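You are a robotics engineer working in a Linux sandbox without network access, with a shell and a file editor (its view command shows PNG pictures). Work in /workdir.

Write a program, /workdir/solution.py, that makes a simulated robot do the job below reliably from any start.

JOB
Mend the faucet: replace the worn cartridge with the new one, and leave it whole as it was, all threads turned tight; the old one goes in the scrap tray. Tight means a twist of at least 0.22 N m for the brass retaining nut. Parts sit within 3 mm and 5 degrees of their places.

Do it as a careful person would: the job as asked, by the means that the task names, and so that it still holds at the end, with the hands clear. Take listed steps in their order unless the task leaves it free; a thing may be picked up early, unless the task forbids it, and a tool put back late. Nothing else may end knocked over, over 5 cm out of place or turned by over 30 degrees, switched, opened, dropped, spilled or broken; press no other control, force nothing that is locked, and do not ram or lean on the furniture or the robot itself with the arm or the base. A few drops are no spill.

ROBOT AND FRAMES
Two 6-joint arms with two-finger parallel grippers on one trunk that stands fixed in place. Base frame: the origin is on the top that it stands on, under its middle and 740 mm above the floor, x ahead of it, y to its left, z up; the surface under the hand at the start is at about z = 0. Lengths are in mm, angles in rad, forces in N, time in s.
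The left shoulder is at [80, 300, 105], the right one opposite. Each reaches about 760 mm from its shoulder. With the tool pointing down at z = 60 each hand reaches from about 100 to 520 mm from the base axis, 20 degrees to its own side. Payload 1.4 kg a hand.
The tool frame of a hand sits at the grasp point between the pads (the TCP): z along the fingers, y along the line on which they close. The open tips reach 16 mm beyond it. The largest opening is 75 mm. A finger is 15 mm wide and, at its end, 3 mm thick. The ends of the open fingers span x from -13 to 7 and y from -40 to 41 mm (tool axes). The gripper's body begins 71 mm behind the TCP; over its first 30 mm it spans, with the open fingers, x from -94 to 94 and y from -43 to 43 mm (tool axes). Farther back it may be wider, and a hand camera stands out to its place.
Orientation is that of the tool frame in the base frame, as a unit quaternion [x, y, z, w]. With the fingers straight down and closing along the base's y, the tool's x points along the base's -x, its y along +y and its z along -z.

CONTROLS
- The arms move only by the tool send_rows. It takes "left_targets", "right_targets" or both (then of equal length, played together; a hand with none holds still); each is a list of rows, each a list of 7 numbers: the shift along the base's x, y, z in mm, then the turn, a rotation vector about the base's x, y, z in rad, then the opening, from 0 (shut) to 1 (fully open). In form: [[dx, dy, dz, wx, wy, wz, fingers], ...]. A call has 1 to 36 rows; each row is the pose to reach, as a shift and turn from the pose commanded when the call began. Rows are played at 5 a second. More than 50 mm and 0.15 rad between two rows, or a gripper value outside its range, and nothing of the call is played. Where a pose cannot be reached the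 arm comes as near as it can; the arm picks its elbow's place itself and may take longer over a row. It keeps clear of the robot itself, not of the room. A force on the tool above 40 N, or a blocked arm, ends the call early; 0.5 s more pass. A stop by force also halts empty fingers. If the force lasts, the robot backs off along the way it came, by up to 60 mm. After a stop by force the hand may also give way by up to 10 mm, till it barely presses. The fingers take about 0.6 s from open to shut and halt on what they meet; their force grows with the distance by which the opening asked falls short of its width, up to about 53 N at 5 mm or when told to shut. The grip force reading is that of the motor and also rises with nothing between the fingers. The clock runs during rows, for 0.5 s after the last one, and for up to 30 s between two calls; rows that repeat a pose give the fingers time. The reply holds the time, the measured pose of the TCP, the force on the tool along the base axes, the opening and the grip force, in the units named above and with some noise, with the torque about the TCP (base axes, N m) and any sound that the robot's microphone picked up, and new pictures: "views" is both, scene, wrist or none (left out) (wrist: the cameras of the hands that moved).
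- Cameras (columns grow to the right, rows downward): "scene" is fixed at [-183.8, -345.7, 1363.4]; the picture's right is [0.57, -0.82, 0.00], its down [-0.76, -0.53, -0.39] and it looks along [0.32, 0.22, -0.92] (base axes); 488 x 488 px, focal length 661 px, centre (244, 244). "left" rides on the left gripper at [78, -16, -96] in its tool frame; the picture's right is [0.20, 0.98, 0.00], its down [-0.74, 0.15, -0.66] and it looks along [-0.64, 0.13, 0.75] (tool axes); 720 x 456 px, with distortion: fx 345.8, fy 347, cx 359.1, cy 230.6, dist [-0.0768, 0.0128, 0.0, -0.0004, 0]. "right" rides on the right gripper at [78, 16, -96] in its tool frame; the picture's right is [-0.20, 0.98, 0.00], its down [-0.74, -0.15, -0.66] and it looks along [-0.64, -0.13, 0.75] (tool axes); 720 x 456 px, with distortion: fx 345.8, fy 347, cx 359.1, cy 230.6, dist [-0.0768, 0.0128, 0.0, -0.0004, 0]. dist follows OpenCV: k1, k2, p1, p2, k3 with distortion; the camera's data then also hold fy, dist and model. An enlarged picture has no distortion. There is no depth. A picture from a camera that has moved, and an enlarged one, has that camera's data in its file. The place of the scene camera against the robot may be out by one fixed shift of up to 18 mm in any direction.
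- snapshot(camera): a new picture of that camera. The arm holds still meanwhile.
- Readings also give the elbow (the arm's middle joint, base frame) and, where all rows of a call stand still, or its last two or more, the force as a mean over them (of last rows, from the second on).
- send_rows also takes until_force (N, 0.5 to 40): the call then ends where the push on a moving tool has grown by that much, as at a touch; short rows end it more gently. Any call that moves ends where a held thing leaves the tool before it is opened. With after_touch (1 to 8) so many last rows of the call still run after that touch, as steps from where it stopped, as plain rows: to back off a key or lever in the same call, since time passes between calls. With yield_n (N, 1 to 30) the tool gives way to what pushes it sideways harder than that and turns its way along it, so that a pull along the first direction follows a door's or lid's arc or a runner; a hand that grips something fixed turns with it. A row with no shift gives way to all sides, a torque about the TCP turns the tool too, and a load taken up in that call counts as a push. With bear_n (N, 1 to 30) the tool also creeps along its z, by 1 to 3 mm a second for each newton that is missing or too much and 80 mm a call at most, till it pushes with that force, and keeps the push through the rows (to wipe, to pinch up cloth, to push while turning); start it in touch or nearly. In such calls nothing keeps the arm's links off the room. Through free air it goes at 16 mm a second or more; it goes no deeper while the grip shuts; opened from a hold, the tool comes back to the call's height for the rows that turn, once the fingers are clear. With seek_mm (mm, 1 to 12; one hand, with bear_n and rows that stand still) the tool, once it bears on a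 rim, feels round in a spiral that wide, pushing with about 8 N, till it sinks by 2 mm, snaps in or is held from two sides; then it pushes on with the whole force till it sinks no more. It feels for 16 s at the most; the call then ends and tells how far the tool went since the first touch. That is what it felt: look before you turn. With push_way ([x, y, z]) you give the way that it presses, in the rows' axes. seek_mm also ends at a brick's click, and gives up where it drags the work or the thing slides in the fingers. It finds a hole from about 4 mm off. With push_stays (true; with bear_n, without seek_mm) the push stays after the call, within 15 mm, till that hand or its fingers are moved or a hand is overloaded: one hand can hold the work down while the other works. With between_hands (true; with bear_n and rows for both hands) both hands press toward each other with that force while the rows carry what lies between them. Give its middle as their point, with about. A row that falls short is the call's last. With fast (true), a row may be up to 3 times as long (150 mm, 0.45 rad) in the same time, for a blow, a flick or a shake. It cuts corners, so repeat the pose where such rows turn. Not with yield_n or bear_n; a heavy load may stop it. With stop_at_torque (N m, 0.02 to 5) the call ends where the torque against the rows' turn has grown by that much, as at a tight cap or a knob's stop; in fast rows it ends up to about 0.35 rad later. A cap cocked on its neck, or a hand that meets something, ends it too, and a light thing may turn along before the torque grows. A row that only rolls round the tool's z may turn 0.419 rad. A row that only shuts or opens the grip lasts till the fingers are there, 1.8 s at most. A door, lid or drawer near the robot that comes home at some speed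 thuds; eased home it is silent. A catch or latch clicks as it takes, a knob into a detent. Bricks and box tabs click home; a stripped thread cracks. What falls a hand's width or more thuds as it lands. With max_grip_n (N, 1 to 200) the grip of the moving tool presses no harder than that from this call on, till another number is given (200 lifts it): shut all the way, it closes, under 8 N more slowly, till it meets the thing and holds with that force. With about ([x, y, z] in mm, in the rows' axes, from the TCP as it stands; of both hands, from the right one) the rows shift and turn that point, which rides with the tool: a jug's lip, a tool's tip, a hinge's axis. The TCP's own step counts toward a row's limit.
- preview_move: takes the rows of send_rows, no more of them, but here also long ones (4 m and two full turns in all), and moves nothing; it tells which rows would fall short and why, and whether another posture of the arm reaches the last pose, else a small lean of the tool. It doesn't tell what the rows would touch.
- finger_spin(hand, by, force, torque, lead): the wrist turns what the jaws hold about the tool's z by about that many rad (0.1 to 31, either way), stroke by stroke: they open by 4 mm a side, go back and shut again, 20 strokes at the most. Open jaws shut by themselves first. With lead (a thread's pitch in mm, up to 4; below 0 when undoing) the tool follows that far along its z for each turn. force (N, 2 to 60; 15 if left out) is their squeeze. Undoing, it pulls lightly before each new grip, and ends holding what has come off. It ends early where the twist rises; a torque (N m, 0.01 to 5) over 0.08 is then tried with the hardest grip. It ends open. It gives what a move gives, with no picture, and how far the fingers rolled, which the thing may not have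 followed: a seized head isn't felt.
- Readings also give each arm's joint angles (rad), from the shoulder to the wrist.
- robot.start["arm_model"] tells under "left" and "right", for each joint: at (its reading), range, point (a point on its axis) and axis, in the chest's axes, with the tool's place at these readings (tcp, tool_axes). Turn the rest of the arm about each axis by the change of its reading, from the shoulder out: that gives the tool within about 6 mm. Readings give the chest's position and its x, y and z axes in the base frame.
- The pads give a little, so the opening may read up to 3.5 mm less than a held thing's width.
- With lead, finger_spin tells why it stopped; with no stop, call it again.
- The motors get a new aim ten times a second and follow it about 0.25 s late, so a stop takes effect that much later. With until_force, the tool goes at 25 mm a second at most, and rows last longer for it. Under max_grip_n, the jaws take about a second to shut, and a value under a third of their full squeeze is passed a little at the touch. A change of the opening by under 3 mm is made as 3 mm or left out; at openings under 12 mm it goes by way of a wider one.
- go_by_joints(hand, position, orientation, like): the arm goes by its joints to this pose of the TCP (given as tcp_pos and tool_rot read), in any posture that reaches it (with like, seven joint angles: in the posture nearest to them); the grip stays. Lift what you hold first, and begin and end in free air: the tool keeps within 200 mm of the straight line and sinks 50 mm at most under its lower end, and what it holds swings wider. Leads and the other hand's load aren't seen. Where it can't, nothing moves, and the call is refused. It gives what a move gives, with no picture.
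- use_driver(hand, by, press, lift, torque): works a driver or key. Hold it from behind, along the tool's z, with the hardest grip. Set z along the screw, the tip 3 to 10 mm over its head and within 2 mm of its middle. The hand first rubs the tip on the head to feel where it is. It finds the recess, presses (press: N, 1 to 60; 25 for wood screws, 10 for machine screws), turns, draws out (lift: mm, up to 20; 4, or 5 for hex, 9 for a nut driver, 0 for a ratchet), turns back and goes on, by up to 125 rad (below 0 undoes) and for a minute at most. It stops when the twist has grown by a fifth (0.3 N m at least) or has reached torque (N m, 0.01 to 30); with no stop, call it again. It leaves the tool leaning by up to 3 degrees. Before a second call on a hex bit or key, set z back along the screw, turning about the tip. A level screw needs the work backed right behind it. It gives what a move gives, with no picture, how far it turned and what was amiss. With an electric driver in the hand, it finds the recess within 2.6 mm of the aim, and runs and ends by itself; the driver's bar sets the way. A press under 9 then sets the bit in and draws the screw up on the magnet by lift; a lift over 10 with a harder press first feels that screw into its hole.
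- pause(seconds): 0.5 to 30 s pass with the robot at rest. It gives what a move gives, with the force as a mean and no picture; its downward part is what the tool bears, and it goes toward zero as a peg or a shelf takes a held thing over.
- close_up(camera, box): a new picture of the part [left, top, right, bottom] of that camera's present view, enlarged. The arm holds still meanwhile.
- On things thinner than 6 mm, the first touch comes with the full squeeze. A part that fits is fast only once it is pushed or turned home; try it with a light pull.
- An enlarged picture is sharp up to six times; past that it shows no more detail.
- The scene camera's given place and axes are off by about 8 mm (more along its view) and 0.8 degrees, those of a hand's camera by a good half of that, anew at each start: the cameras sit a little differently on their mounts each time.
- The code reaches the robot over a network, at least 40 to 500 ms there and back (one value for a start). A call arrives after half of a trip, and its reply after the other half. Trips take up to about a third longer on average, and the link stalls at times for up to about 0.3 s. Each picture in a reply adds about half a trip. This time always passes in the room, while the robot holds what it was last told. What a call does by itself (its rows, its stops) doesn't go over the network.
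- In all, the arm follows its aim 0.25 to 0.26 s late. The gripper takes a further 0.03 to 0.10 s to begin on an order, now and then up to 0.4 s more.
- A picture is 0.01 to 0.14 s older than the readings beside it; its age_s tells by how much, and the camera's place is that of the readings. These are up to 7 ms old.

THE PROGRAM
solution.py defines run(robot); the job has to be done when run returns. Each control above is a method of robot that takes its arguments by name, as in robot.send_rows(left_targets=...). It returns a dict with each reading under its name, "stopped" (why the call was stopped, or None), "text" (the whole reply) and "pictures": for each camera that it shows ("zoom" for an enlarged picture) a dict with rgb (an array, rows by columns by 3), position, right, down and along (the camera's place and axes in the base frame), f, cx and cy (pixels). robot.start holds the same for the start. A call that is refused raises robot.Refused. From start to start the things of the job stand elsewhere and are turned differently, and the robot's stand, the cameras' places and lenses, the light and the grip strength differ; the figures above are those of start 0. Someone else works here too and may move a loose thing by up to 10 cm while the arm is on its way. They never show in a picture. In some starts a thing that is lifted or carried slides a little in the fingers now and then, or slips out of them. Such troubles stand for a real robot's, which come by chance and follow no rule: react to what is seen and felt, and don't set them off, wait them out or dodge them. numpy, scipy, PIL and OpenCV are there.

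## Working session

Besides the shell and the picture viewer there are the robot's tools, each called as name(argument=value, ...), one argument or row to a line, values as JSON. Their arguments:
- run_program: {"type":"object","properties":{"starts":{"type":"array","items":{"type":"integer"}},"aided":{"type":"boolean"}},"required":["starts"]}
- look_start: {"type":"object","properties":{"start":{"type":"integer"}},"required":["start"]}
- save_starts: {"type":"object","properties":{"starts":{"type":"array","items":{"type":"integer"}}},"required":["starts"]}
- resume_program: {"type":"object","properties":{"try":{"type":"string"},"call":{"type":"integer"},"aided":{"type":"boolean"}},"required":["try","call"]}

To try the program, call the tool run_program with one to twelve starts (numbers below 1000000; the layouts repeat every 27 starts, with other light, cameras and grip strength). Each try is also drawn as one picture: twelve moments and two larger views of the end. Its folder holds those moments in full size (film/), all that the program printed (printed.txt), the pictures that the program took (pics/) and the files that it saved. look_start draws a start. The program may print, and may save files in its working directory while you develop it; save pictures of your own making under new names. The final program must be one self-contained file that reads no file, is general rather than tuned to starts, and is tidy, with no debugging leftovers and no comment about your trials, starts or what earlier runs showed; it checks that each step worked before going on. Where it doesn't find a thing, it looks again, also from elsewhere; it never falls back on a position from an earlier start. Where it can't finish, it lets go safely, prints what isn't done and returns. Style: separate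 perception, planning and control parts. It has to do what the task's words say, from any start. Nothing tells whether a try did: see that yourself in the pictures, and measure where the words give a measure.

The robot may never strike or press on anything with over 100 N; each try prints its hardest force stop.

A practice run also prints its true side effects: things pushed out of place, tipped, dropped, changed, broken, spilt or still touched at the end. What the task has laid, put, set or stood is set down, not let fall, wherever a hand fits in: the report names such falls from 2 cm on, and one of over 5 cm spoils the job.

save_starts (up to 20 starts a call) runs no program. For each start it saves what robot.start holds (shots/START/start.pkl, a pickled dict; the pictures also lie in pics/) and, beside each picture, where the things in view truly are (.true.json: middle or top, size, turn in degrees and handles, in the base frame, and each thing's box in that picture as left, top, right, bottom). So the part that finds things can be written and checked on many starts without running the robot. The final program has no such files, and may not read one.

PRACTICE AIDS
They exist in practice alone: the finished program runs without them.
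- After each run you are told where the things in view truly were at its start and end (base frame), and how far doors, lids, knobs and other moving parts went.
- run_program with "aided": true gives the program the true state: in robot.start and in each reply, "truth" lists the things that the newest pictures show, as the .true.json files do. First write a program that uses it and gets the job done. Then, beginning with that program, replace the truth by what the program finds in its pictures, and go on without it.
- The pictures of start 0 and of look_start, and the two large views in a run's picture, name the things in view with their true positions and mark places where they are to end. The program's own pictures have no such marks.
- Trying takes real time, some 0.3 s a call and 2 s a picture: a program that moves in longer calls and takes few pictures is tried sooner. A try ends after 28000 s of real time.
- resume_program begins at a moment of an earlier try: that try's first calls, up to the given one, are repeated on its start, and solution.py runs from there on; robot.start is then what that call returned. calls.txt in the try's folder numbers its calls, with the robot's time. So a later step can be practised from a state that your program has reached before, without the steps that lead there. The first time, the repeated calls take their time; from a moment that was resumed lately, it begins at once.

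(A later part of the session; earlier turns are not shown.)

```bash
cd /workdir; cat src/c_models.py src/d_find.py
```

```text
# The faucet and its parts, each in the frame of the whole faucet: the origin is on the
# table under the body, the spout points along -x and the lever along -y.

def rod(a, b, radius, spacing=3.0):
    axis = np.subtract(b, a)
    length = np.linalg.norm(axis)
    return Lathe([(0, 0), (radius, 0), (radius, length), (0, length)],
                 shift(a) @ turn(turn_between(Z, axis)), spacing)


def spot(x, y, z, radius):
    return Lathe([(0, -0.4), (radius, -0.4), (radius, 0, True), (0, 0)], shift([x, y, z]), 1.0)


def arc(centre, radii, first, last, count=10):
    angles = np.linspace(first, last, count) * DEG
    return [tuple(np.add(centre, np.multiply(radii, (np.cos(a), np.sin(a))))) for a in angles]


SLAB = Block.prism(rectangle(240, 180, middle=(-70, 40)), 0.5, 30, spacing=4.0)
BODY = Lathe([(0, 30), (31.15, 30), (31.15, 35, True), (24.4, 40.1, True), (24.4, 115.5, True), (21.4, 115, True),
              (21.35, 120.9, True), (19.3, 121.5, True), (19.5, 111), (17.5, 110), (17.5, 81), (0, 81)])
SPOUT = rod((-22, 0, 53.8), (-160, 0, 115.1), 10.6)
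NOZZLE = Block([(x, y, z) for x in (-190, -160) for y in (-11, 11) for z in (85, 127)])
FAUCET = [SLAB, BODY, SPOUT]
POLE = rod((0, 0, 0), (0, 0, 500), 38)          # the robot's own post
PEDESTAL = rod((0, 0, 0), (0, 0, 150), 64)      # the foot of an arm

CARTRIDGE = [Lathe([(0, 81), (16, 81), (17, 85.8, True), (17, 112.7, True), (12, 112.7, True), (12, 132.8, True),
                    (10.9, 134.1, True), (0, 134.1)], spacing=1.5), rod(Z * 134.1, Z * 155.4, 5.6)]

HEXAGON = [18.4 * heading(a)[:2] for a in np.arange(30, 360, 60) * DEG]
NUT = [Lathe([(12.5, 111), (18.2, 111), (19, 112.2, True), (19, 121.2, True), (12.5, 121.2)], spacing=1.5),
       Block.prism(HEXAGON, 121.2, 133.3, spacing=1.5), spot(0, 0, 133.4, 12.35)]

DOME = [Lathe([(22, 115), (25, 115, True), *arc((13.8, 129.5), (11.2, 13.15), 0, 90, 30), (8.4, 142.65, True),
               (10, 140), (22, 131)], spacing=1.5)]

ARM_SECTION = [(8.1, 162.7), (5, 165.95), (-5, 165.95), (-8.1, 162.7), (-5, 157.5), (5, 157.5)]
LEVER_ARM = Block.between(*([(x, y, z) for x, z in ARM_SECTION] for y in (-14, -85)), spacing=3.0)
LEVER = [Lathe([(0, 144), (18, 145.8, True), (18, 162.75, True), (14.9, 167, True), (0, 167)], spacing=1.5),
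         LEVER_ARM, spot(-5, 0, 167, 2.9), spot(5, 0, 167, 2.9)]


def fingers(opening):
    """Both fingers in the tool frame."""
    corners = np.array([(6.5, 0, 15), (6.3, 3.4, 15.1), (6.8, 7.8, -11.6), (7.1, 22.9, -48.4), (-6.7, 0.3, 14.9),
                        (-56, 2.9, -41.5), (9.8, 3.8, -62), (-6.7, 3.4, 14.9), (-66, 24, -62), (8, 25, -62),
                        (-66, 4, -62), (-28, 7.8, -11.6), (8, 1.5, -11.6), (-29, 1.5, -11.6)])
    solids = []
    for side in (1, -1):
        c = (corners + Y * opening / 2) * (1, side, 1)
        solids.append(Block(c[[0, 1, 2, 4, 7, 11, 12, 13]], [c[[1, 2]], c[[0, 4]], c[[0, 6]]], spacing=1.5))
        solids.append(Block(c[[2, 3, 5, 6, 8, 9, 10, 11, 12, 13]], [c[[2, 3]], c[[4, 5]]], spacing=1.5))
    return solids


# ----------------------------------------------------------------------------
# Finding things with the hand cameras
# ----------------------------------------------------------------------------

ROUGH = [25, 25, 12, 0.06, 0.06, 0.08]
CELL = 4.0
GRID = np.stack(np.meshgrid(np.arange(-60, 560, CELL), np.arange(-660, 660, CELL), 0.0), -1)[:, :, 0]


class HandCamera:
    """Where a camera sits on its hand: as given, and as its view of the fingers shows."""

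    def __init__(self, chain, picture, tool):
        self.chain = chain
        self.given = self.mount = inverse(tool) @ View(picture).given
        self.table_colour = np.zeros(2)

    def calibrate(self, sights):
        views = [sight.pictures[0] for sight in sights]
        for view in views:
            view.pose = self.given
        pose, share = locate(fingers(sights[0].opening), [HOME], views, 16, 16, [10] * 3 + [0.007] * 3)
        if share < 0.5:
            raise Trouble("a hand's camera does not show its fingers")
        self.mount = inverse(pose) @ self.given
        near = (GRID[..., 0] > 120) & (GRID[..., 0] < 400) & (np.abs(GRID[..., 1] - self.chain.base[1]) < 180)
        self.table_colour = np.array([np.nanmedian([sight.from_above(chroma(sight.pictures[0])[..., k], 0)[near]
                                                    for sight in sights]) for k in (0, 1)])


class Sight:
    """What a hand's camera sees from one posture: a wide picture, and perhaps a close one."""

    LOAD = Block.prism(rectangle(70, 40), -30, 65)      # the room that a held part may take up

    def __init__(self, camera, picture, opening, loaded=False):
        self.camera, self.opening, self.loaded, self.pictures = camera, opening, loaded, [View(picture)]
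        self.joints = camera.chain.fold(self.pictures[0].given @ inverse(camera.given))

    @property
    def tool(self):
        return self.camera.chain.pose_at(self.joints)

    @property
    def views(self):
        """The pictures, placed by all that is known of the arm by now."""
        fix = self.tool @ self.camera.mount @ inverse(self.pictures[0].given)
        for view in self.pictures:
            view.pose = fix @ view.given
        return self.pictures

    @property
    def hand(self):
        return fingers(self.opening), self.tool

    def open_pixels(self):
        """Mask of the wide picture without the gripper."""
        view, (solids, tool) = self.views[0], self.hand
        mask = np.ones(view.rgb.shape[:2], np.uint8)
        for solid in solids + [self.LOAD] * self.loaded:
            outline = cv2.convexHull(view.project(carry(tool, solid.corners)).astype(np.int32))
            cv2.fillConvexPoly(mask, outline, 0)
        mask[int(0.75 * len(mask)):] = 0
        return cv2.erode(mask, np.ones((21, 21), np.uint8))

    def from_above(self, image, height):
        """An image of the wide picture's size, laid on the grid at this height; NaN where unseen."""
        view = self.views[0]
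        pixels = view.project(GRID + Z * height)
        steep = unit(view.eye - GRID)[..., 2] > 0.5
        seen = view.shows(pixels) & steep & (sample(self.open_pixels(), pixels) > 0)
        return np.where(seen, sample(image.astype(np.float32), pixels), np.nan)

    def shows(self, point):
        view = self.views[0]
        return view.shows(view.project(point))

    def tint(self):
        """Redness and blueness of the wide picture, against the table's colour."""
        return chroma(self.pictures[0]) - self.camera.table_colour

    def locate(self, solids, guesses, reach, depth, spread, others=(), tries=3):
        return locate(solids, guesses, self.views, reach, depth, spread, [self.hand, *others], tries)


def chroma(view):
    return view.log[..., ::2] - view.log[..., 1:2]


def mean_of(maps, unseen):
    seen = np.isfinite(maps).sum(0)
    return np.where(seen > 0, np.nansum(maps, 0) / np.maximum(seen, 1), unseen)


def grid_pose(row, column, yaw):
    return shift(GRID[row, column]) @ turn(Z * yaw)


def match_rectangle(evidence, width, length):
    """Middle and yaw of the rectangle that best fits a grid of evidence from -1 to 1."""
    offsets = np.stack(np.meshgrid(*[np.arange(-180, 181, CELL)] * 2, 0.0), -1)[:, :, 0]
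    best = (-np.inf, None)
    for yaw in np.arange(0, 180, 5) * DEG:
        beyond = (np.abs(carry(turn(-Z * yaw), offsets)[..., :2]) - (width / 2, length / 2)).max(-1)
        kernel = np.select([beyond < 0, beyond < 20], [1.0, -1.0])
        score = cv2.filter2D(evidence, -1, kernel, borderType=cv2.BORDER_CONSTANT)
        if score.max() > best[0]:
            best = score.max(), grid_pose(*np.unravel_index(score.argmax(), score.shape), yaw)
    return best[1]


def dark_and_grey(sight):
    view = sight.pictures[0]
    light = view.log[..., 0]
    bright = np.percentile(light[sight.open_pixels() > 0], 90)
    return (light < bright - 0.45) & (sight.tint() @ (-1, 1) > 0.17)


def find_faucet(sights, solids):
    """The faucet, found by its dark slab: (pose, share of outline found, sight)."""
    slabs = [2 * sight.from_above(dark_and_grey(sight), 30) - 1 for sight in sights]
    middle = match_rectangle(mean_of(slabs, -0.3), 240, 180)
    fits = [(None, 0.0, None)]
    for yaws in ((0, 180), (90, 270), (20, 200, -20, 160), (70, 250, 110, 290)):
        for slab in turns_of(middle, np.array(yaws) * DEG):
            guesses = [pose @ shift(-SLAB.middle * (1, 1, 0)) for pose in turns_of(slab, np.arange(-8, 9, 4) * DEG)]
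            fits += [(*sight.locate(solids, guesses, 48, 24, ROUGH, tries=4), sight)
                     for sight in sights if sight.shows(carry(guesses[2], Z * 100))]
        if max(fit[1] for fit in fits) > 0.6:
            break
    return max(fits, key=lambda fit: fit[1])


def find_tray(sights):
    """The pose of the red tray, or None."""
    red = mean_of([2 * sight.from_above(sight.tint()[..., 0] > 0.35, 20) - 1 for sight in sights], 0.0)
    tray = match_rectangle(red, 110, 150)
    inside = np.all(np.abs(carry(inverse(tray), GRID)[..., :2]) < (50, 70), -1)
    return tray if red[inside].mean() > 0.45 else None


def blue_spots(sight):
    """Places on the table of blue patches that are about as large as a cartridge."""
    view = sight.views[0]
    blue = (sight.tint() @ (-1, 1) > 0.75) & (sight.open_pixels() > 0)
    _, _, stats, middles = cv2.connectedComponentsWithStats(blue.astype(np.uint8))
    spots = [(view.at_height(middle, 22), stat[4]) for stat, middle in zip(stats[1:], middles[1:]) if stat[4] > 60]
    return [spot for spot, area in spots if 350 < area / view.pixels_per_mm(spot) ** 2 < 3500 and on_table(spot)]


def on_table(point):
    return np.all((GRID[0, 0, :2] < point[:2]) & (point[:2] < GRID[-1, -1, :2]))


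def find_cartridge(sights):
    """The blue cartridge, standing or lying: (pose, share of outline found, sight)."""
    rests = [shift(Z * 5), *turns_of(shift(-Z * 5) @ turn(Y * np.pi / 2), ALL_ROUND)]
    fits = [(None, 0.0, None)]
    for sight in sights:
        for spot in blue_spots(sight):
            guesses = [shift(spot) @ rest @ shift(-Z * 105) for rest in rests]
            for group in (guesses[:1], guesses[1:]):
                fits.append((*sight.locate(CARTRIDGE, group, 12, 0, [12, 12, 8, 0.15, 0.15, 0.01]), sight))
    return max(fits, key=lambda fit: fit[1])


def busy_pixels(sight):
    """Long sharp edges, and colours other than the table's."""
    view = sight.pictures[0]
    smooth = cv2.GaussianBlur(view.log.mean(2), (0, 0), 0.7)
    slopes = [(1500 * cv2.Sobel(smooth, -1, *d, scale=1 / 8)).astype(np.int16) for d in ((1, 0), (0, 1))]
    _, labels, stats, _ = cv2.connectedComponentsWithStats(cv2.Canny(*slopes, 28, 60, L2gradient=True))
    edges = (labels > 0) & (stats[:, 2:4].max(1) > 18)[labels]
    return cv2.dilate((edges | (np.linalg.norm(sight.tint(), axis=2) > 0.22)).astype(np.uint8), np.ones((15, 15)))


def clutter(sights):
    """The grid cells that are not bare table, or that none of the sights shows."""
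    return mean_of([sight.from_above(busy_pixels(sight), 5) for sight in sights], 1.0) > 0.55
```

```bash
cd /workdir; cat src/d_world.py src/e_chain.py
```

```text
# ----------------------------------------------------------------------------
# Keeping track of where things are
# ----------------------------------------------------------------------------

class Part:
    """A loose part of the faucet, with what carries it: the faucet, the table or an arm.

    width    what the opening reads when the part is held
    tips     the height in its own frame that the fingertips stay above
    facings  the ways that a hand may face to hold it
    gates    the lifts above its seat at which it is lined up before it goes lower
    landing  the lift at which it comes to rest before it is pressed or turned home
    rest     how it stands on the table
    wobble   how far it may be turned about its own axes from where it is thought to be
    """

    facings = ALL_ROUND

    def __init__(self, name, carrier, local=HOME):
        self.name, self.carrier, self.local = name, carrier, local

    @property
    def pose(self):
        return self.carrier.pose @ self.local

    @property
    def middle(self):
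        return carry(self.pose, middle_of(self.solids))

    @property
    def lift(self):
        return self.local[2, 3]

    def put(self, carrier, pose):
        self.carrier, self.local = carrier, inverse(carrier.pose) @ pose

    def seat(self, faucet, lift=0.0, yaw=0.0):
        self.carrier, self.local = faucet, raised(turn(Z * yaw), lift)

    def guesses(self, pose, spread):
        """The pose, and its turns about each axis that it may be well off about."""
        turns = [0.75 * sign * far * axis for far, axis in zip(spread[3:], HOME[:3, :3]) for sign in (1, -1)
                 if far > 0.09]
        return [pose] + [pose @ turn(vector, middle_of(self.solids)) for vector in turns]


class Lever(Part):
    solids, width, tips, gates, landing = LEVER, 34.6, 147, (19,), 2
    facings = np.add.outer((-90, 90), np.arange(-30, 31, 10)).ravel() * DEG
    rest, wobble = turn(X * 11 * DEG, -18 * Y) @ shift(-144 * Z), (0.05, 0.05, 0.15)


class Dome(Part):
    solids, width, tips, gates, landing = DOME, 48.4, 118.5, (48, 22), 1.5
    rest, wobble = shift(-115 * Z), (0.02, 0.02, 0.002)


class Nut(Part):
    solids, width, tips, gates, landing = NUT, 31.4, 124.5, (52, 29), 6
    facings = np.arange(30, 360, 60) * DEG
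    rest, wobble = shift(-111 * Z), (0.02, 0.02, 0.45)


class Cartridge(Part):
    solids, width, tips, gates, landing = CARTRIDGE, 22.7, 124.5, (52, 35), 4
    rest, wobble = shift(-77 * Z), (0.2, 0.2, 0.002)


class Table:
    """The table top, with the grid cells that fixed things take up."""

    pose = HOME

    def __init__(self, taken):
        self.taken = taken


class Faucet:
    """The faucet's pose: `pose` as the last sight showed it, and `steady` from a Kalman filter
    that also learns the joint offsets of the arms from all sights of it."""

    TOP = shift(Z * 130)
    NOISE = np.diag(np.square([1.5] * 3 + [0.008] * 3))

    def __init__(self, chains, pose):
        self.chains = chains
        self.pose = self.steady = shift(place(pose) * (1, 1, 0)) @ turn(Z * yaw_of(pose))
        self.covariance = np.diag(np.square([0.025] * 6 * len(chains) + [40, 40, 0.1]))

    def update(self, sight, seen):
        chain, before = sight.camera.chain, sight.tool
        first = 6 * self.chains.index(chain)
        slope = np.zeros((6, len(self.covariance)))
        slope[:, first:first + 6] = -chain.jacobian(sight.joints, place(seen @ self.TOP))
        slope[[0, 1, 5], [-3, -2, -1]] = 1
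        self.covariance[-3:, -3:] += np.diag(np.square([0.3, 0.3, 0.002]))
        gain = self.covariance @ slope.T @ inverse(slope @ self.covariance @ slope.T + self.NOISE)
        step = gain @ difference(seen @ self.TOP, self.steady @ self.TOP)
        self.covariance -= gain @ slope @ self.covariance
        for each, change in zip(self.chains, step[:-3].reshape(-1, 6)):
            each.offsets += change
        self.steady = moved(self.steady, [*step[-3:-1], 0, 0, 0, step[-1]])
        self.pose = sight.tool @ inverse(before) @ seen


class World:
    """All that is known of the things on the table."""

    SURE = 0.45     # share of a thing's outline that has to be found

    def __init__(self, chains, sights):
        pose, share, sight = find_faucet(sights, FAUCET + DOME + LEVER)
        if share < self.SURE:
            raise Trouble("the faucet is not to be seen")
        self.faucet, self.table = Faucet(chains, pose), Table(clutter(sights))
        self.faucet.update(sight, pose)
        self.lever, self.dome = Lever("lever", self.faucet), Dome("dome", self.faucet)
        self.nut, self.worn = Nut("nut", self.faucet), Cartridge("worn cartridge", self.faucet)
        self.new = Cartridge("new cartridge", None)
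        self.parts = [self.lever, self.dome, self.nut, self.worn, self.new]
        self.tray = None

    def bodies(self, without=()):
        """The faucet and the parts as (solids, pose)."""
        parts = [(part.solids, part.pose) for part in self.parts if part.carrier and part not in without]
        return parts + ([] if self.faucet in without else [(FAUCET, self.faucet.pose)])

    def see_faucet(self, sight, rough=False):
        """Correct the faucet's pose and the arm's joint offsets. Returns whether it was seen."""
        home = [part for part in (self.lever, self.dome, self.worn, self.new)
                if part.carrier is self.faucet and np.allclose(part.local, HOME)]
        solids, expected = sum((part.solids for part in home), FAUCET), self.faucet.steady
        others = self.bodies(without=[self.faucet, *home])
        if rough:
            pose, share = sight.locate(solids, turns_of(expected, np.arange(-6, 7, 3) * DEG), 36, 18, ROUGH, others)
        else:
            pose, share = sight.locate(solids, [expected], 8, 4, [3, 3, 2, 0.015, 0.015, 0.02], others)
        if share >= self.SURE:
            self.faucet.update(sight, pose)
        return share >= self.SURE

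    def see(self, part, sight):
        """Correct a part's pose. Returns whether it was seen about where it was thought to be."""
        if part.carrier is self.faucet:
            return self.see_faucet(sight) or self.see_faucet(sight, rough=True)
        if part.carrier is self.table:
            reach, depth, spread = 30, 8, [20, 20, 5, *part.wobble]
        else:
            reach, depth, spread = 10, 8, [2.5, 2.5, 2.5, 0.1, 0.1, min(part.wobble[2], 0.08)]
        pose, share = sight.locate(part.solids, part.guesses(part.pose, spread), reach, depth, spread,
                                   self.bodies(without=[part]))
        if share >= self.SURE:
            part.put(part.carrier, pose)
        return share >= self.SURE

    def gauge(self, part, sight):
        """How high a part on the faucet sits above its seat, and how it is turned there."""
        spread = [0.1, 0.1, 4, 0.005, 0.005, part.wobble[2]]
        level = self.faucet.pose @ turn(Z * yaw_of(part.local))
        guesses = [guess for lift in (0, 3, 6) for guess in part.guesses(raised(level, lift), spread)]
        pose, share = sight.locate(part.solids, guesses, 0, 0, spread, self.bodies(without=[part]))
        if share < 0.7 * self.SURE:
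            raise Trouble(f"the {part.name} is not to be seen on the faucet")
        local = inverse(self.faucet.pose) @ pose
        return local[2, 3], yaw_of(local)


# ============================================================================
# Planning: kinematics, calibration, grips, routes and parking places
# ============================================================================

class Chain:
    """An arm with a turning base, three pitch joints and a wrist that tilts and rolls.

    `offsets` are what the joints' true angles differ from their readings. The methods
    take and give readings, and poses of where the tool truly is.
    """

    def __init__(self, model, chest):
        used = [i for i, axis in enumerate(model["axis"]) if any(axis)]
        self.zero, self.limits, points, axes = (np.array(model[k])[used] for k in ("at", "range", "point", "axis"))
        self.points, self.axes = carry(chest, points), unit(axes) @ chest[:3, :3].T
        self.tool = chest @ frame(model["tcp"], model["tool_axes"])
        self.offsets = np.zeros(6)
        self.limits[2, 0] = 0.5     # the elbow stays bent
        hanging = np.array([0, *self.zero[1:3], np.pi - self.zero[1:3].sum(), np.pi / 2, 0])
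        self.zero, (self.points, self.axes, self.tool) = hanging, self.unfold(hanging)
        self.base = self.points[0] * (1, 1, 0)
        self.wrist = np.array([*self.points[5, :2], self.points[4, 2]])

    def unfold(self, angles):
        """Points and axes of the joints, and the tool's pose, at these true angles."""
        motion, points, axes = np.eye(4), [], []
        for point, axis, angle in zip(self.points, self.axes, angles - self.zero):
            points.append(carry(motion, point))
            axes.append(motion[:3, :3] @ axis)
            motion = motion @ turn(axis * angle, point)
        return np.array(points), np.array(axes), motion @ self.tool

    def fold(self, pose):
        """The true angles that put the tool at this pose; NaN where it is too far."""
        motion = pose @ inverse(self.tool)
        out = carry(motion, self.wrist) - self.points[0]
        r = turn(-Z * bearing(out)) @ motion
        pitch, tilt, roll = np.arctan2(r[0, 2], r[2, 2]), -np.arcsin(r[1, 2]), np.arctan2(r[1, 0], r[1, 1])
        first, upper, fore, last = (complex(x, -z) for x, _, z in np.diff([*self.points[:4], self.wrist], axis=0))
        span = complex(np.hypot(*out[:2]), -out[2]) - first - last * np.exp(1j * pitch)
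        cosine = (abs(span) ** 2 - abs(upper) ** 2 - abs(fore) ** 2) / (2 * abs(upper * fore))
        if abs(cosine) > 1:
            return np.full(6, np.nan)
        elbow = np.arccos(cosine) - np.angle(fore / upper)
        shoulder = np.angle(span / (upper + fore * np.exp(1j * elbow)))
        turns = [bearing(out), shoulder, elbow, wrap(pitch - shoulder - elbow), tilt, roll]
        return self.zero + turns * np.sign(self.axes.sum(1))

    def pose_at(self, joints):
        return self.unfold(joints + self.offsets)[2]

    def joints_for(self, pose):
        return self.fold(pose) - self.offsets

    def jacobian(self, joints, point):
        points, axes, _ = self.unfold(joints + self.offsets)
        return np.vstack([np.cross(axes, point - points).T, axes.T])

    def margin(self, pose):
        """How far the joints stay from their limits at this pose."""
        joints = self.joints_for(pose)
        return np.nan_to_num(min(*(joints - self.limits[:, 0]), *(self.limits[:, 1] - joints)), nan=-1)

    def outward(self, point):
        return bearing(point - self.base)

    def within_reach(self, pose, pivot=(0, 0, 0)):
        """The pose, leaning outward about a point of the tool by as little as wrist and elbow need."""
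        axis = heading(self.outward(carry(pose @ inverse(self.tool), self.wrist)) - np.pi / 2)
        for lean in np.arange(0, 1.2, 0.005):
            leaning = turn(axis * lean, carry(pose, pivot)) @ pose
            elbow, wrist = self.joints_for(leaning)[2:4]
            if elbow >= self.limits[2, 0] + 0.03 and wrist <= self.limits[3, 1] - 0.03:
                return leaning
        raise Trouble("a pose is out of reach")


def hand_pose(position, facing, lean=0.0):
    """The hand with its camera looking toward `facing` and its tips leaning that way by `lean`."""
    return shift(position) @ turn(Z * facing) @ turn(Y * (np.pi - lean))


def facing_of(tool):
    return bearing(tool[:3, 1]) - np.pi / 2
```

```bash
cd /workdir; cat src/f_plan.py src/g_arm.py
```

```text
PAD = np.array([0.0, 0.0, 10.0])     # where the pads take hold, in the tool frame
HAND_BALLS = np.array([(x, side * y, z, radius) for side in (1, -1) for x, y, z, radius in [
    (82, 16, -104, 26), (0, 0, -110, 45), (0, 0, -180, 45), (0, 42, -54, 12), (-58, 42, -56, 12),
    (-45, 18, -88, 18), (-77, 18, -88, 18)]])
TRAVEL_HEIGHT = 215


class Grip:
    """A way to hold a part: the tool's pose in the part's frame, and the width between the pads."""

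    def __init__(self, height, facing, lean, width):
        self.tool = hand_pose(Z * height, facing, lean) @ shift(-PAD)
        self.width, self.cost = width, abs(lean)


def upright_grips(part):
    return [Grip(part.tips + 5 * np.cos(lean) + 7.5 * np.sin(lean), facing, lean, part.width)
            for lean in np.array([0, 4, 8, 12, 16, 20, 25, 30, 35, 40]) * DEG for facing in part.facings]


def tipping_grips(part):
    """Grips on a lying cartridge's neck that also suit it standing."""
    return [Grip(127.5, facing, -54 * DEG, part.width) for facing in ALL_ROUND]


def flat_grips():
    """Grips from above on a lying cartridge's body."""
    return [Grip(101, facing, lean, 32.6) for facing in ALL_ROUND for lean in (-np.pi / 2, np.pi / 2)]


def obstacles_for(world, part=None):
    robot = [([POLE], HOME)] + [([PEDESTAL], shift(chain.base)) for chain in world.faucet.chains]
    return robot + [([NOZZLE], world.faucet.pose)] + world.bodies(without=[part])


def clearance(tool, obstacles):
    """The gap between the hand, without its fingertips, and the table or an obstacle."""
    centres = carry(tool, HAND_BALLS[:, :3])
    gaps = [centres[:, 2]]
    for solids, pose in obstacles:
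        local = carry(inverse(pose), centres)
        gaps += [solid.distance(local) for solid in solids]
    return (np.min(gaps, 0) - HAND_BALLS[:, 3]).min()


def strain(chain, tool, lift, obstacles):
    """How awkward it is to go straight up from this pose; infinite where it cannot be done."""
    tools = [tool, raised(tool, lift)]
    if abs(tool[2, 1]) > 0.2 or (margin := min(map(chain.margin, tools))) < 0.06:
        return np.inf
    if (gap := min(clearance(each, obstacles) for each in tools)) < 5:
        return np.inf
    return 0.1 * abs(chain.joints_for(tool)[5]) + 2 * max(0.12 - margin, 0) + 0.01 * max(25 - gap, 0)


def choose_grip(chain, part, grips, goals, obstacles):
    """The easiest (grip, goal) by which the arm brings the part to one of the goals, or None."""
    def cost(grip, pose):
        return strain(chain, pose @ grip.tool, part.gates[-1], obstacles)

    best, least = None, np.inf
    for start, grip in sorted(((grip.cost + cost(grip, part.pose), grip) for grip in grips), key=lambda e: e[0]):
        if start >= least:
            break
        for rank, goal in enumerate(goals):
            total = start + cost(grip, goal) + 0.1 * rank / len(goals)
            if total < least:
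                best, least = (grip, goal), total
    return best


def free_places(world, chain, part, rest):
    """Poses of the part on bare table near the arm, the roomiest first."""
    side = GRID[..., 1] * np.sign(chain.base[1])
    free = ~world.table.taken & (side > 40) & (side < 580)
    for other in world.parts:
        if other.carrier is world.table and other is not part:
            for solid in other.solids:
                free &= np.linalg.norm((GRID - carry(other.pose, solid.middle))[..., :2], axis=2) > 38
    room = CELL * cv2.distanceTransform(np.pad(free, 1).astype(np.uint8), cv2.DIST_L2, 5)[1:-1, 1:-1]
    _, patches = cv2.connectedComponents((room > 12).astype(np.uint8))
    ahead = (np.abs(GRID - chain.base - 220 * X) < (100, 130, 1)).all(-1)
    out = np.linalg.norm(GRID - chain.base, axis=2)
    usable = np.isin(patches, patches[ahead & (room > 12)]) & (room > 32) & (out > 185) & (out < 430)
    score = np.where(usable, np.minimum(room, 65) - 0.1 * np.abs(out - 260), -np.inf)
    score -= 0.2 * np.maximum(side - 380, 0) + 0.2 * np.maximum(200 - GRID[..., 0], 0)
    poses = []
    while len(poses) < 100 and np.isfinite(score.max()):
        spot = GRID[np.unravel_index(score.argmax(), score.shape)]
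        score[np.linalg.norm(GRID - spot, axis=2) < 40] = -np.inf
        for pose in turns_of(shift(spot), ALL_ROUND):
            cells = (carry(pose @ rest, [solid.middle for solid in part.solids]) - GRID[0, 0])[:, :2] / CELL
            if sample(room, cells[None]).min() > 28:
                poses.append(pose @ rest)
    return poses


def plan_turn_over(world, chain, part):
    """(grip, goal) that stands a lying cartridge up, or else lays it so that this can be done next."""
    obstacles, grips = obstacles_for(world, part), tipping_grips(part)
    plan = choose_grip(chain, part, grips, free_places(world, chain, part, part.rest), obstacles)
    if plan:
        return plan
    lying = shift(17 * Z) @ turn(Y * np.pi / 2) @ shift(-110 * Z)
    goals = [goal for goal in free_places(world, chain, part, lying)
             if any(strain(chain, goal @ grip.tool, part.gates[-1], obstacles) < np.inf
                    and chain.margin(goal @ grip.tool) > 0.25 for grip in grips)]
    return choose_grip(chain, part, flat_grips(), goals, obstacles)


def turning_pose(part, facing):
    """The hand straight above a part on the faucet, to turn it."""
    return hand_pose(carry(part.pose, Z * (part.tips + 5.5)), facing) @ shift(-PAD)


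def turning_range(chain, part, obstacles):
    """The widest range of facings through which the hand can turn a part on the faucet."""
    facings = chain.outward(part.middle) + np.arange(-105, 106, 5) * DEG
    blocked = [-1, *np.flatnonzero([clearance(turning_pose(part, f), obstacles) < 12 for f in facings]), len(facings)]
    widest = np.argmax(np.diff(blocked))
    if blocked[widest + 1] - blocked[widest] < 15:
        raise Trouble(f"there is no room to turn the {part.name}")
    return facings[blocked[widest] + 1], facings[blocked[widest + 1] - 1]


def way_up(pose):
    """Poses from this one straight up into the free air above everything."""
    rise = max(TRAVEL_HEIGHT - pose[2, 3], 0)
    return [raised(pose, lift) for lift in np.linspace(0, rise, int(np.ceil(rise / 35)) + 1)]


def overview_pose(chain, azimuth, out, sense):
    """The hand high up with its camera looking down on the table beside it."""
    return hand_pose(chain.base + out * heading(azimuth) + 225 * Z, azimuth + sense * np.pi / 2, -25 * DEG)


# ============================================================================
# Control
# ============================================================================

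class Stopped(Trouble):
    """The robot ended a move early."""


class Dropped(Trouble):
    """A held part left the fingers."""


class Arm:
    """One arm with its gripper and its camera.

    Its joints are soft and have friction, so each is aimed a little past where it is wanted.
    """

    FRICTION = np.array([4.8, 6, 9.5, 10, 7.5, 7.3]) * 1e-3     # rad by which a moving joint trails its aim,
    FRICTION_PER_MM = np.array([0, 0.021, 0, 0, 0, 0]) * 1e-3   # and more for each mm that the arm reaches out
    STIFFNESS = np.array([80, 80, 90, 10, 10, 8]) * 1e3     # N mm per rad

    def __init__(self, robot, side):
        self.robot, self.side, self.sense = robot, side, 1 if side == "left" else -1
        start = robot.start
        self.chain = Chain(start["arm_model"][side], frame(start["chest position"], start["chest axes"]))
        self.read(start)
        self.camera = HandCamera(self.chain, start["pictures"][side], self.pose)
        self.aim, self.aim_known, self.sag = self.joints, False, np.zeros(6)
        self.fingers, self.held_width, self.pivot = 1.0, 0.0, PAD
        self.heard, self.retired = "", False

    def read(self, reply):
        axes = Rotation.from_quat(reply[f"{self.side}_tool_rot"]).as_matrix().T
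        self.joints = self.chain.fold(frame(reply[f"{self.side}_tcp_pos"], axes))
        self.opening, self.twist = reply[f"{self.side}_opening"], reply[f"{self.side}_torque"][2]
        self.reply = reply

    @property
    def pose(self):
        return self.chain.pose_at(self.joints)

    def friction(self, pose):
        return self.FRICTION + self.FRICTION_PER_MM * np.linalg.norm((place(pose) - self.chain.base)[:2])

    def miss(self, pose):
        """The way from where the pivot is to where it would be at this pose."""
        return carry(pose, self.pivot) - carry(self.pose, self.pivot)

    def rows_to(self, first, last, stride, swing):
        """Aims from one to the other that lie no farther apart than a row may."""
        for count in range(1, 200):
            aims = np.linspace(first, last, count + 1)
            poses = [self.chain.unfold(aim)[2] for aim in aims]
            steps = np.array([difference(b, a) for a, b in zip(poses, poses[1:])]).reshape(-1, 2, 3)
            if np.all(np.linalg.norm(steps, axis=2) <= (stride, swing)):
                return list(aims[1:])
        raise Trouble("a move is out of reach")

    def play(self, aims, stride=46, **options):
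        """Send joint aims as rows."""
        swing = 0.42 if options.get("fast") else 0.14
        aims = np.clip(aims, self.chain.limits[:, 0] + 0.004, self.chain.limits[:, 1] - 0.004)
        aims = [aim for a, b in zip([self.aim, *aims], aims) for aim in self.rows_to(a, b, stride, swing)]
        for first in range(0, len(aims), 36):
            batch, origin = aims[first:first + 36], self.chain.unfold(self.aim)[2]
            rows = [[*difference(self.chain.unfold(aim)[2], origin).tolist(), self.fingers] for aim in batch]
            self.read(self.robot.send_rows(**{f"{self.side}_targets": rows}, views="none", **options))
            self.heard += "".join(line for line in self.reply["text"].splitlines() if line.startswith("heard"))
            self.aim, self.retired = batch[-1], False
            stopped = self.reply["stopped"] or "out of reach" in self.reply["text"] and "a pose is out of reach"
            if stopped:
                self.aim, self.aim_known = self.joints, False
            if self.held_width and (self.opening < 4 or "left the tool" in str(stopped)):
                self.held_width = 0.0
                raise Dropped("a part slipped from the fingers")
            if stopped:
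                raise Stopped(stopped)

    def follow(self, poses, push=0.0, **options):
        """Lead the tool through the poses, while it pushes upward with `push` newtons."""
        aims, last, lead = [], self.joints, None
        for pose in poses:
            joints = self.chain.joints_for(self.chain.within_reach(pose, self.pivot))
            give = push * self.chain.jacobian(joints, carry(pose, self.pivot))[2] / self.STIFFNESS
            lead = np.clip(give / 1.5e-3, -1, 1) if lead is None else lead
            lead, last = np.clip(lead + (joints - last) / 1.5e-3, -1, 1), joints
            aims.append(joints - self.sag + give + lead * self.friction(pose))
        self.play(aims + aims[-1:], **options)

    def slide(self, pose, step=6.0, push=0.0):
        """Move in a straight line, by `step` mm a row."""
        start = self.pose
        way, angle = np.linalg.norm(difference(pose, start).reshape(2, 3), axis=1)
        count = int(max(way / step, angle / 0.1)) + 1
        self.follow([blend(start, pose, (k + 1) / count) for k in range(count)], push)

    def settle(self, pose):
        """Come to rest right at a pose close by: a dying tremble takes the friction out."""
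        joints = self.chain.joints_for(self.chain.within_reach(pose, self.pivot))
        way = np.where(joints > self.joints, 1, -1) * self.friction(pose)
        self.play([joints - self.sag + size * way for size in np.repeat([1.6, -1.4, 1.2, -1, 0.8, -0.5, 0], 2)[:-1]])
        slope, miss = self.chain.jacobian(joints, carry(pose, self.pivot))[:3], self.miss(pose)
        self.sag = np.clip(self.sag - 0.7 * np.linalg.pinv(slope) @ np.clip(miss, -3, 3), -0.008, 0.008)

    def travel(self, pose):
        """Go to a pose by way of the free air above everything."""
        if not self.aim_known:
            self.follow(way_up(self.pose))
            self.renew_aim()
        self.follow(way_up(self.pose)[1:] + way_up(pose)[::-1])

    def renew_aim(self):
        """After a stop the robot's aim is only roughly known: give it one outright."""
        aim = np.clip(self.aim, self.chain.limits[:, 0] + 0.05, self.chain.limits[:, 1] - 0.05)
        pose = self.chain.unfold(aim)[2]
        self.read(self.robot.go_by_joints(hand=self.side, position=place(pose).tolist(),
                                          orientation=Rotation.from_matrix(pose[:3, :3]).as_quat().tolist(),
                                          like=self.reply[f"{self.side}_joint angles"]))
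        self.aim, self.aim_known = aim, True

    def retire(self):
        """Wait out of the other arm's way."""
        if not self.retired:
            self.travel(hand_pose(self.chain.base + 240 * heading(0.5 * self.sense) + TRAVEL_HEIGHT * Z,
                                  0.5 * self.sense))
            self.retired = True

    def roll(self, angle):
        """Turn the wrist's aim by a small angle, counterclockwise seen from above. Returns whether it could."""
        aim = self.aim + np.eye(6)[5] * angle * self.chain.axes[5, 2]
        if abs(aim[5]) > self.chain.limits[5, 1]:
            return False
        self.play([aim])
        return True

    def relax(self):
        self.play([self.joints - self.sag])

    def open_to(self, opening):
        """Set the opening that the next move goes to."""
        self.fingers, self.held_width, self.pivot = min(opening / 75, 1.0), 0.0, PAD

    def release(self, opening):
        self.relax()
        self.open_to(opening)
        self.play([self.aim])

    def shut(self, width):
        """Shut the fingers. Returns whether they hold something of this width."""
        self.fingers = 0.0
        self.play([self.aim])
        self.held_width = self.opening if abs(self.opening - width) < 2.5 else 0.0
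        return self.held_width > 0

    def look(self, point=None, radius=55):
        """Take a wide picture, and a close one round the point."""
        picture = self.robot.snapshot(camera=self.side)["pictures"][self.side]
        sight = Sight(self.camera, picture, self.opening, loaded=self.held_width > 0)
        self.joints, view = sight.joints, sight.views[0]
        if point is not None and sight.shows(point):
            half = radius * view.pixels_per_mm(point)
            box = np.clip([view.project(point) - half, view.project(point) + half], 0, view.size)
            reply = self.robot.close_up(camera=self.side, box=box.ravel().tolist())
            sight.pictures.append(View(reply["pictures"]["zoom"]))
        return sight

    def scan(self):
        """Sights of all the table round the arm."""
        sights = []
        for azimuth in self.sense * np.array([60, 30, 0, -30, -60]) * DEG:
            self.travel(overview_pose(self.chain, azimuth, 240, self.sense))
            sights.append(self.look())
        return sights

    def overview(self, point):
        """A sight of the table that shows the point beside the fingers."""
        out = np.clip(np.linalg.norm((point - self.chain.base)[:2]) + 90, 220, 400)
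        self.travel(overview_pose(self.chain, self.chain.outward(point) - self.sense * 30 / out, out, self.sense))
        return self.look()
```

```bash
cd /workdir; cat src/h_job.py
```

```text
class Handler:
    """Takes, carries, fits and turns parts with one arm, checking each move by sight and feel."""

    HOVER = 50      # mm above a grip from where the hand looks first
    PLAY = 28       # mm by which the fingers open wider than a part

    def __init__(self, arm, world):
        self.arm, self.world = arm, world

    def look_at(self, part):
        return self.world.see(part, self.arm.look(part.middle))

    def meet_faucet(self):
        """Look at the faucet from several sides, to learn where the hand truly is."""
        seen = 0
        for roll in (0, 1.3, -1.3):
            top = raised(self.world.faucet.steady, 222)[:3, 3]
            facing = self.arm.chain.outward(top) + roll
            pose = self.arm.chain.within_reach(hand_pose(top - 15 * heading(facing), facing))
            if self.arm.chain.margin(pose) > 0 and clearance(pose, obstacles_for(self.world)) > 25:
                self.arm.travel(pose)
                seen += self.world.see_faucet(self.arm.look(), rough=True)
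        if not seen:
            raise Trouble("the faucet is not to be seen from close by")

    def search(self, part):
        """Find a part that is not where it was thought to be."""
        sights = self.arm.scan()
        if part is self.world.new:
            pose, share, _ = find_cartridge(sights)
            if share >= World.SURE:
                return part.put(self.world.table, pose)
        raise Trouble(f"the {part.name} is not to be found")

    def hover(self, part, grip):
        """Go above a grip. Returns whether the part is still there for it."""
        before = part.middle
        self.arm.open_to(grip.width + self.PLAY)
        self.arm.travel(raised(part.pose @ grip.tool, self.HOVER))
        if not self.look_at(part):
            self.search(part)
            return False
        awkward = strain(self.arm.chain, part.pose @ grip.tool, 0, obstacles_for(self.world, part))
        return np.linalg.norm(part.middle - before) < 25 and np.isfinite(awkward)

    def reach_down(self, part, tool):
        """Bring the open fingers round a part; `tool` gives their pose from the part as it is seen."""
        arm = self.arm
        arm.follow([raised(tool(), lift) for lift in np.linspace(self.HOVER, 0, 7)[[0, 0, 1, 2, 3, 4, 5, 6]]])
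        if not self.look_at(part):
            raise Trouble(f"the {part.name} is not between the fingers")
        for tolerance in (1.3, 1.8, 2.5, 4):
            if np.linalg.norm(arm.miss(tool())) < tolerance:
                return
            arm.settle(tool())
        raise Trouble(f"the fingers do not get to the {part.name}")

    def take(self, part, grip):
        self.reach_down(part, lambda: part.pose @ grip.tool)
        if not self.arm.shut(grip.width):
            raise Trouble(f"the fingers missed the {part.name}")
        self.lift_off(part)

    def lift_off(self, part):
        """Draw a gripped part straight up, harder while it sticks."""
        arm, start = self.arm, self.arm.pose
        held = inverse(start) @ part.pose
        lift = part.gates[0] - part.lift if part.carrier is self.world.faucet else 40
        for pull in (0, 8, 16, 24, 32):
            arm.slide(raised(start, lift + 4), push=pull)
            if arm.pose[2, 3] - start[2, 3] > lift - 5:
                part.put(arm, arm.pose @ held)
                arm.pivot = carry(held @ inverse(part.rest), (0, 0, 0))
                return
        raise Trouble(f"the {part.name} does not come off")

    def fetch(self, part, goals):
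        """Pick a part up so that it can be brought to one of the `goals()`. Returns that goal."""
        for _ in range(4):
            self.stand_up(part)
            plan = choose_grip(self.arm.chain, part, upright_grips(part), goals(), obstacles_for(self.world, part))
            if not plan:
                raise Trouble(f"the {part.name} is out of reach")
            if self.hover(part, plan[0]):
                self.take(part, plan[0])
                return plan[1]
        raise Trouble(f"the {part.name} does not stay in its place")

    def stand_up(self, part):
        for _ in range(7):
            if tilt_of(part.pose) < 0.5:
                return
            plan = plan_turn_over(self.world, self.arm.chain, part)
            if not plan:
                break
            if self.hover(part, plan[0]):
                self.take(part, plan[0])
                self.set_down(part, plan[1])
        raise Trouble(f"the {part.name} cannot be stood up")

    def set_down(self, part, goal):
        """Lower the held part till it is felt to stand, and let go of it."""
        arm = self.arm
        arm.travel(raised(goal @ inverse(part.local), 35))
        self.look_at(part)
        tool = goal @ inverse(part.local)
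        for lift in range(5, -30, -6):
            arm.slide(raised(tool, lift), step=6 if lift > 0 else 3)
            if arm.pose[2, 3] - tool[2, 3] - lift > 3:
                break
        else:
            raise Trouble(f"the {part.name} finds nothing to stand on")
        part.put(self.world.table, shift(place(part.pose @ inverse(part.rest)) - place(goal @ inverse(part.rest))) @ goal)
        arm.release(arm.opening + self.PLAY)
        arm.slide(raised(arm.pose, self.HOVER), step=12)
        return self.look_at(part)

    def free_places(self, part):
        return free_places(self.world, self.arm.chain, part, part.rest)

    def park(self, part):
        """Set the held part down on bare table."""
        obstacles = obstacles_for(self.world, part)
        goals = self.free_places(part)
        costs = [strain(self.arm.chain, goal @ inverse(part.local), 30, obstacles) + 0.1 * rank / len(goals)
                 for rank, goal in enumerate(goals)]
        if not np.isfinite(min(costs, default=np.inf)):
            raise Trouble(f"there is no room for the {part.name}")
        self.set_down(part, goals[np.argmin(costs)])

    def line_up(self, part, yaw, lift, tolerance, nudge):
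        """Bring the held part over its seat. Returns the tool's pose with the part right in the seat."""
        arm, world = self.arm, self.world
        for tries_left in range(4, -1, -1):
            top = carry(world.faucet.pose, Z * 120)
            sight = arm.look((top + part.middle) / 2, 40 + np.linalg.norm(top - part.middle) / 2)
            if not ((world.see_faucet(sight) or world.see_faucet(sight, rough=True)) and world.see(part, sight)):
                raise Trouble(f"the {part.name} is not to be seen over the faucet")
            seated = shift(nudge) @ world.faucet.pose @ turn(Z * yaw) @ inverse(part.local)
            wanted = arm.chain.within_reach(raised(seated, lift), arm.pivot)
            miss = np.linalg.norm(arm.miss(wanted)[:2])
            askew = np.linalg.norm(difference(arm.pose, wanted)[3:])
            if (miss < tolerance and askew < 0.03) or not tries_left:
                return seated
            if miss > 6 or askew > 0.08:
                arm.slide(wanted)
            arm.settle(wanted)

    def fit(self, part, yaws):
        """Fetch a part and lower it onto the faucet as far as it goes by itself. It stays in the hand."""
        arm, faucet = self.arm, self.world.faucet
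        goal = self.fetch(part, lambda: [faucet.pose @ turn(Z * yaw) for yaw in yaws])
        yaw = yaw_of(inverse(faucet.pose) @ goal)
        arm.travel(raised(goal @ inverse(part.local), part.gates[0] + 8))
        arm.heard, stage, lifts = "", 0, [*part.gates, part.landing - 1.5]
        nudges = [0 * X] + [1.3 * heading(facing_of(arm.pose) + a) for a in np.array([0, 1, 0.5, 1.5]) * np.pi]
        nudges = [nudges[0], *nudges]
        while nudges:
            last = stage == len(part.gates) - 1
            seated = self.line_up(part, yaw, lifts[stage], 0.7 if last else 1.5, nudges[0])
            arm.slide(raised(seated, lifts[stage + 1]), step=4)
            lift = (inverse(faucet.pose) @ part.pose)[2, 3]
            if lift > lifts[stage + 1] + 5:
                nudges.pop(0)
                arm.slide(raised(seated, lifts[stage]))
            elif last:
                return lift, yaw_of(inverse(faucet.pose) @ part.pose)
            else:
                stage += 1
        raise Trouble(f"the {part.name} does not go onto the faucet")

    def leave_on_faucet(self, part, lift=0.0, yaw=0.0):
        part.seat(self.world.faucet, lift, yaw)
        self.arm.release(part.width + self.PLAY)

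    def press_home(self, part):
        arm = self.arm
        for push in (12, 20, 28, 36, 46):
            if "snap" in arm.heard:
                break
            with suppress(Stopped):
                arm.follow([arm.pose] * 2, -push, stride=10)
        if "snap" not in arm.heard:
            raise Trouble(f"the {part.name} does not snap home")

    def gauge(self, part):
        """Measure how a part sits on the faucet."""
        sight = self.arm.look(part.middle, 45)
        if not self.world.see(part, sight):
            raise Trouble("the faucet is not to be seen")
        return self.world.gauge(part, sight)

    def stand_by(self, part):
        """Put the open fingers round a part on the faucet. Returns the facings that they can turn between."""
        arm, faucet = self.arm, self.world.faucet
        ends = turning_range(arm.chain, part, obstacles_for(self.world, part))
        arm.open_to(part.width + 18)
        arm.travel(raised(turning_pose(part, np.mean(ends)), self.HOVER))
        part.seat(faucet, *self.gauge(part))
        self.reach_down(part, lambda: turning_pose(part, np.mean(ends)))
        return ends

    def swing(self, part, facing, step=0.35, **options):
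        """Turn the hand about the part's axis till it faces this way."""
        outward = self.arm.chain.outward(part.middle)
        start = outward + wrap(facing_of(self.arm.pose) - outward)
        facings = np.linspace(start, facing, int(abs(facing - start) / step) + 2)[1:]
        self.arm.follow([turning_pose(part, each) for each in facings], fast=step > 0.14, **options)

    def stroke(self, part, first, last, pitch=0.0, **options):
        """Grip a part on the faucet as near facing `first` as it allows, and turn it to facing `last`.
        Returns whether a rise of the twist ended that early. The fingers stay shut."""
        arm, faucet, sense = self.arm, self.world.faucet, np.sign(last - first)
        first += sense * np.min(sense * (yaw_of(part.pose) + part.facings - first) % (2 * np.pi))
        self.swing(part, first)
        if not arm.shut(part.width):
            raise Trouble(f"the fingers missed the {part.name}")
        before = facing_of(arm.pose)
        try:
            self.swing(part, last, **options)
            return False
        except Stopped:
            return True
        finally:
            angle = (last - first) / 2 + wrap(facing_of(arm.pose) - before - (last - first) / 2)
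            part.seat(faucet, max(part.lift + pitch * angle / (2 * np.pi), 0), yaw_of(part.local) + angle)

    def is_loose(self, part):
        """Whether the gripped part follows a light pull."""
        start = self.arm.pose
        self.arm.slide(raised(start, 10), step=4)
        rise = self.arm.pose[2, 3] - start[2, 3]
        if rise > 6:
            part.seat(self.world.faucet, part.lift + rise, yaw_of(part.local))
        return rise > 6

    def wind(self, step, twist):
        """Turn on in small steps till the part resists with this twist. Returns whether it did."""
        arm = self.arm
        for _ in range(12):
            if not arm.roll(step):
                break
            if -np.sign(step) * arm.twist >= twist:
                return True
        return False

    def let_go(self):
        """Put down whatever is held, and get the hand clear."""
        for part in self.world.parts:
            if part.carrier is self.arm and self.arm.held_width:
                self.arm.slide(raised(self.arm.pose, 20))
                self.park(part)
            elif part.carrier is self.arm:
                part.put(self.world.table, shift(place(self.arm.pose) * (1, 1, 0)) @ part.rest)
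        self.arm.release(75)


# ============================================================================
# The job
# ============================================================================

class Job:
    PITCH = 1.5     # mm that the nut moves in a turn
    TIGHT = 0.6     # N m, well above what is asked for
    MOST_STROKES = 32

    def __init__(self, robot):
        self.arms = [Arm(robot, "right"), Arm(robot, "left")]
        self.world, self.hands = None, []

    def hand_at(self, point):
        """The handler of the arm nearest to the point, once the other arm is out of its way."""
        hand, other = sorted(self.hands, key=lambda each: np.linalg.norm(each.arm.chain.base - point))
        other.arm.retire()
        return hand

    def hand_for(self, part):
        return self.hand_at(part.middle)

    def survey(self):
        sights = []
        for arm in self.arms:
            arm.slide(hand_pose(arm.chain.base + (270, 0, 170), 0), step=40)
            sights += arm.scan()
            arm.camera.calibrate(sights[-5:])
            arm.retire()
        self.world = world = World([arm.chain for arm in self.arms], sights)
        self.hands = [Handler(arm, world) for arm in self.arms]
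        for arm in self.arms[::-1]:
            self.hand_at(arm.chain.base).meet_faucet()
        world.table.taken, world.tray = clutter(sights), find_tray(sights)
        pose, share, _ = find_cartridge(sights)
        if share < World.SURE or world.tray is None:
            raise Trouble("the new cartridge or the scrap tray is not to be seen")
        world.new.put(world.table, pose)

    def ready_new_cartridge(self):
        self.hand_for(self.world.new).stand_up(self.world.new)

    def take_off(self, part):
        if part.carrier is self.world.faucet:
            hand = self.hand_for(part)
            hand.set_down(part, hand.fetch(part, lambda: hand.free_places(part)))

    def unscrew_nut(self):
        nut = self.world.nut
        if nut.carrier is not self.world.faucet:
            return
        hand = self.hand_for(nut)
        low, high = hand.stand_by(nut)
        for _ in range(self.MOST_STROKES):
            careful = dict(step=0.13, stop_at_torque=0.35) if nut.lift > nut.landing - 2 else {}
            caught = hand.stroke(nut, low, high, self.PITCH, **careful)
            if (caught or nut.lift > nut.landing - 1) and hand.is_loose(nut):
                hand.lift_off(nut)
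                return hand.park(nut)
            hand.arm.release(nut.width + 18)
        raise Trouble("the nut does not come loose")

    def scrap_worn_cartridge(self):
        world, worn = self.world, self.world.worn
        hand = self.hand_at(place(world.tray))

        def places():
            return turns_of(raised(world.tray, 4) @ worn.rest, ALL_ROUND)

        def find_tray_again():
            tray = find_tray([hand.arm.overview(place(world.tray))])
            tray = find_tray(hand.arm.scan()) if tray is None else tray
            if tray is None:
                raise Trouble("the scrap tray is not to be seen")
            way, world.tray = place(tray) - place(world.tray), tray
            return way

        goal = hand.fetch(worn, places)
        for _ in range(3):
            way = find_tray_again()
            goal = shift(way) @ goal
            if np.linalg.norm(way) < 35:
                break
        hand.set_down(worn, goal)
        find_tray_again()
        if np.any(np.abs(carry(inverse(world.tray), worn.middle)[:2]) > (48, 68)):
            raise Trouble("the worn cartridge is not in the tray")

    def put_in_new_cartridge(self):
        new = self.world.new
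        if new.carrier is not self.world.faucet:
            hand = self.hand_for(new)
            hand.leave_on_faucet(new, hand.fit(new, ALL_ROUND)[0])

    def seat_new_cartridge(self):
        """Turn the cartridge under a light push till its pins drop into their holes."""
        new = self.world.new
        hand = self.hand_for(new)
        low, high = hand.stand_by(new)
        for _ in range(6):
            hand.stroke(new, low, high, step=0.1, push=-5, stop_at_torque=0.2)
            new.seat(self.world.faucet, hand.gauge(new)[0], yaw_of(new.local))
            if new.lift < 2:
                hand.wind(0.02, 0.2)
                hand.arm.relax()
                hand.arm.roll(-4 * DEG)
                return hand.leave_on_faucet(new)
            hand.arm.release(new.width + 18)
        raise Trouble("the new cartridge does not drop into its seat")

    def put_on_nut(self):
        nut = self.world.nut
        if nut.carrier is not self.world.faucet:
            hand = self.hand_for(nut)
            hand.leave_on_faucet(nut, *hand.fit(nut, ALL_ROUND))

    def tighten_nut(self):
        nut = self.world.nut
        hand = self.hand_for(nut)
        low, high = hand.stand_by(nut)
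        for _ in range(self.MOST_STROKES):
            caught = hand.stroke(nut, high, low, self.PITCH, step=0.13, push=-3, stop_at_torque=0.3)
            tight = caught and hand.wind(-0.03, self.TIGHT)
            hand.arm.release(nut.width + 18)
            if tight:
                nut.seat(self.world.faucet, *hand.gauge(nut))
                if nut.lift > 2:
                    raise Trouble("the nut is tight before it is home")
                return
        raise Trouble("the nut does not get tight")

    def snap_on(self, part):
        hand = self.hand_for(part)
        hand.fit(part, [0.0])
        hand.press_home(part)
        hand.leave_on_faucet(part)
        hand.arm.slide(raised(hand.arm.pose, 30), step=12)
        lift, yaw = hand.gauge(part)
        if lift > 2.5 or abs(yaw) > 4 * DEG:
            raise Trouble(f"the {part.name} does not sit right")

    def attempt(self, step):
        for tries_left in (2, 1, 0):
            try:
                return step()
            except Trouble as trouble:
                print(f"Trouble: {trouble}.")
                for hand in self.hands:
                    if not hand.arm.retired:
                        hand.let_go()
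                if not tries_left:
                    raise

    def steps(self):
        return [("survey the table", self.survey),
                ("stand the new cartridge up", self.ready_new_cartridge),
                ("take the lever off", lambda: self.take_off(self.world.lever)),
                ("take the dome off", lambda: self.take_off(self.world.dome)),
                ("unscrew the nut", self.unscrew_nut),
                ("put the worn cartridge in the tray", self.scrap_worn_cartridge),
                ("put the new cartridge in", self.put_in_new_cartridge),
                ("seat the new cartridge", self.seat_new_cartridge),
                ("put the nut on", self.put_on_nut),
                ("tighten the nut", self.tighten_nut),
                ("put the dome on", lambda: self.snap_on(self.world.dome)),
                ("put the lever on", lambda: self.snap_on(self.world.lever))]


def run(robot):
    job = Job(robot)
    steps = job.steps()
    try:
        while steps:
            job.attempt(steps[0][1])
            print(f"Done: {steps.pop(0)[0]}.")
    except (Trouble, robot.Refused) as trouble:
        print(f"Stopped: {trouble}. Not done: {', '.join(name for name, _ in steps)}.")
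    for arm in job.arms:
        with suppress(Trouble, robot.Refused):
            arm.retire()
```

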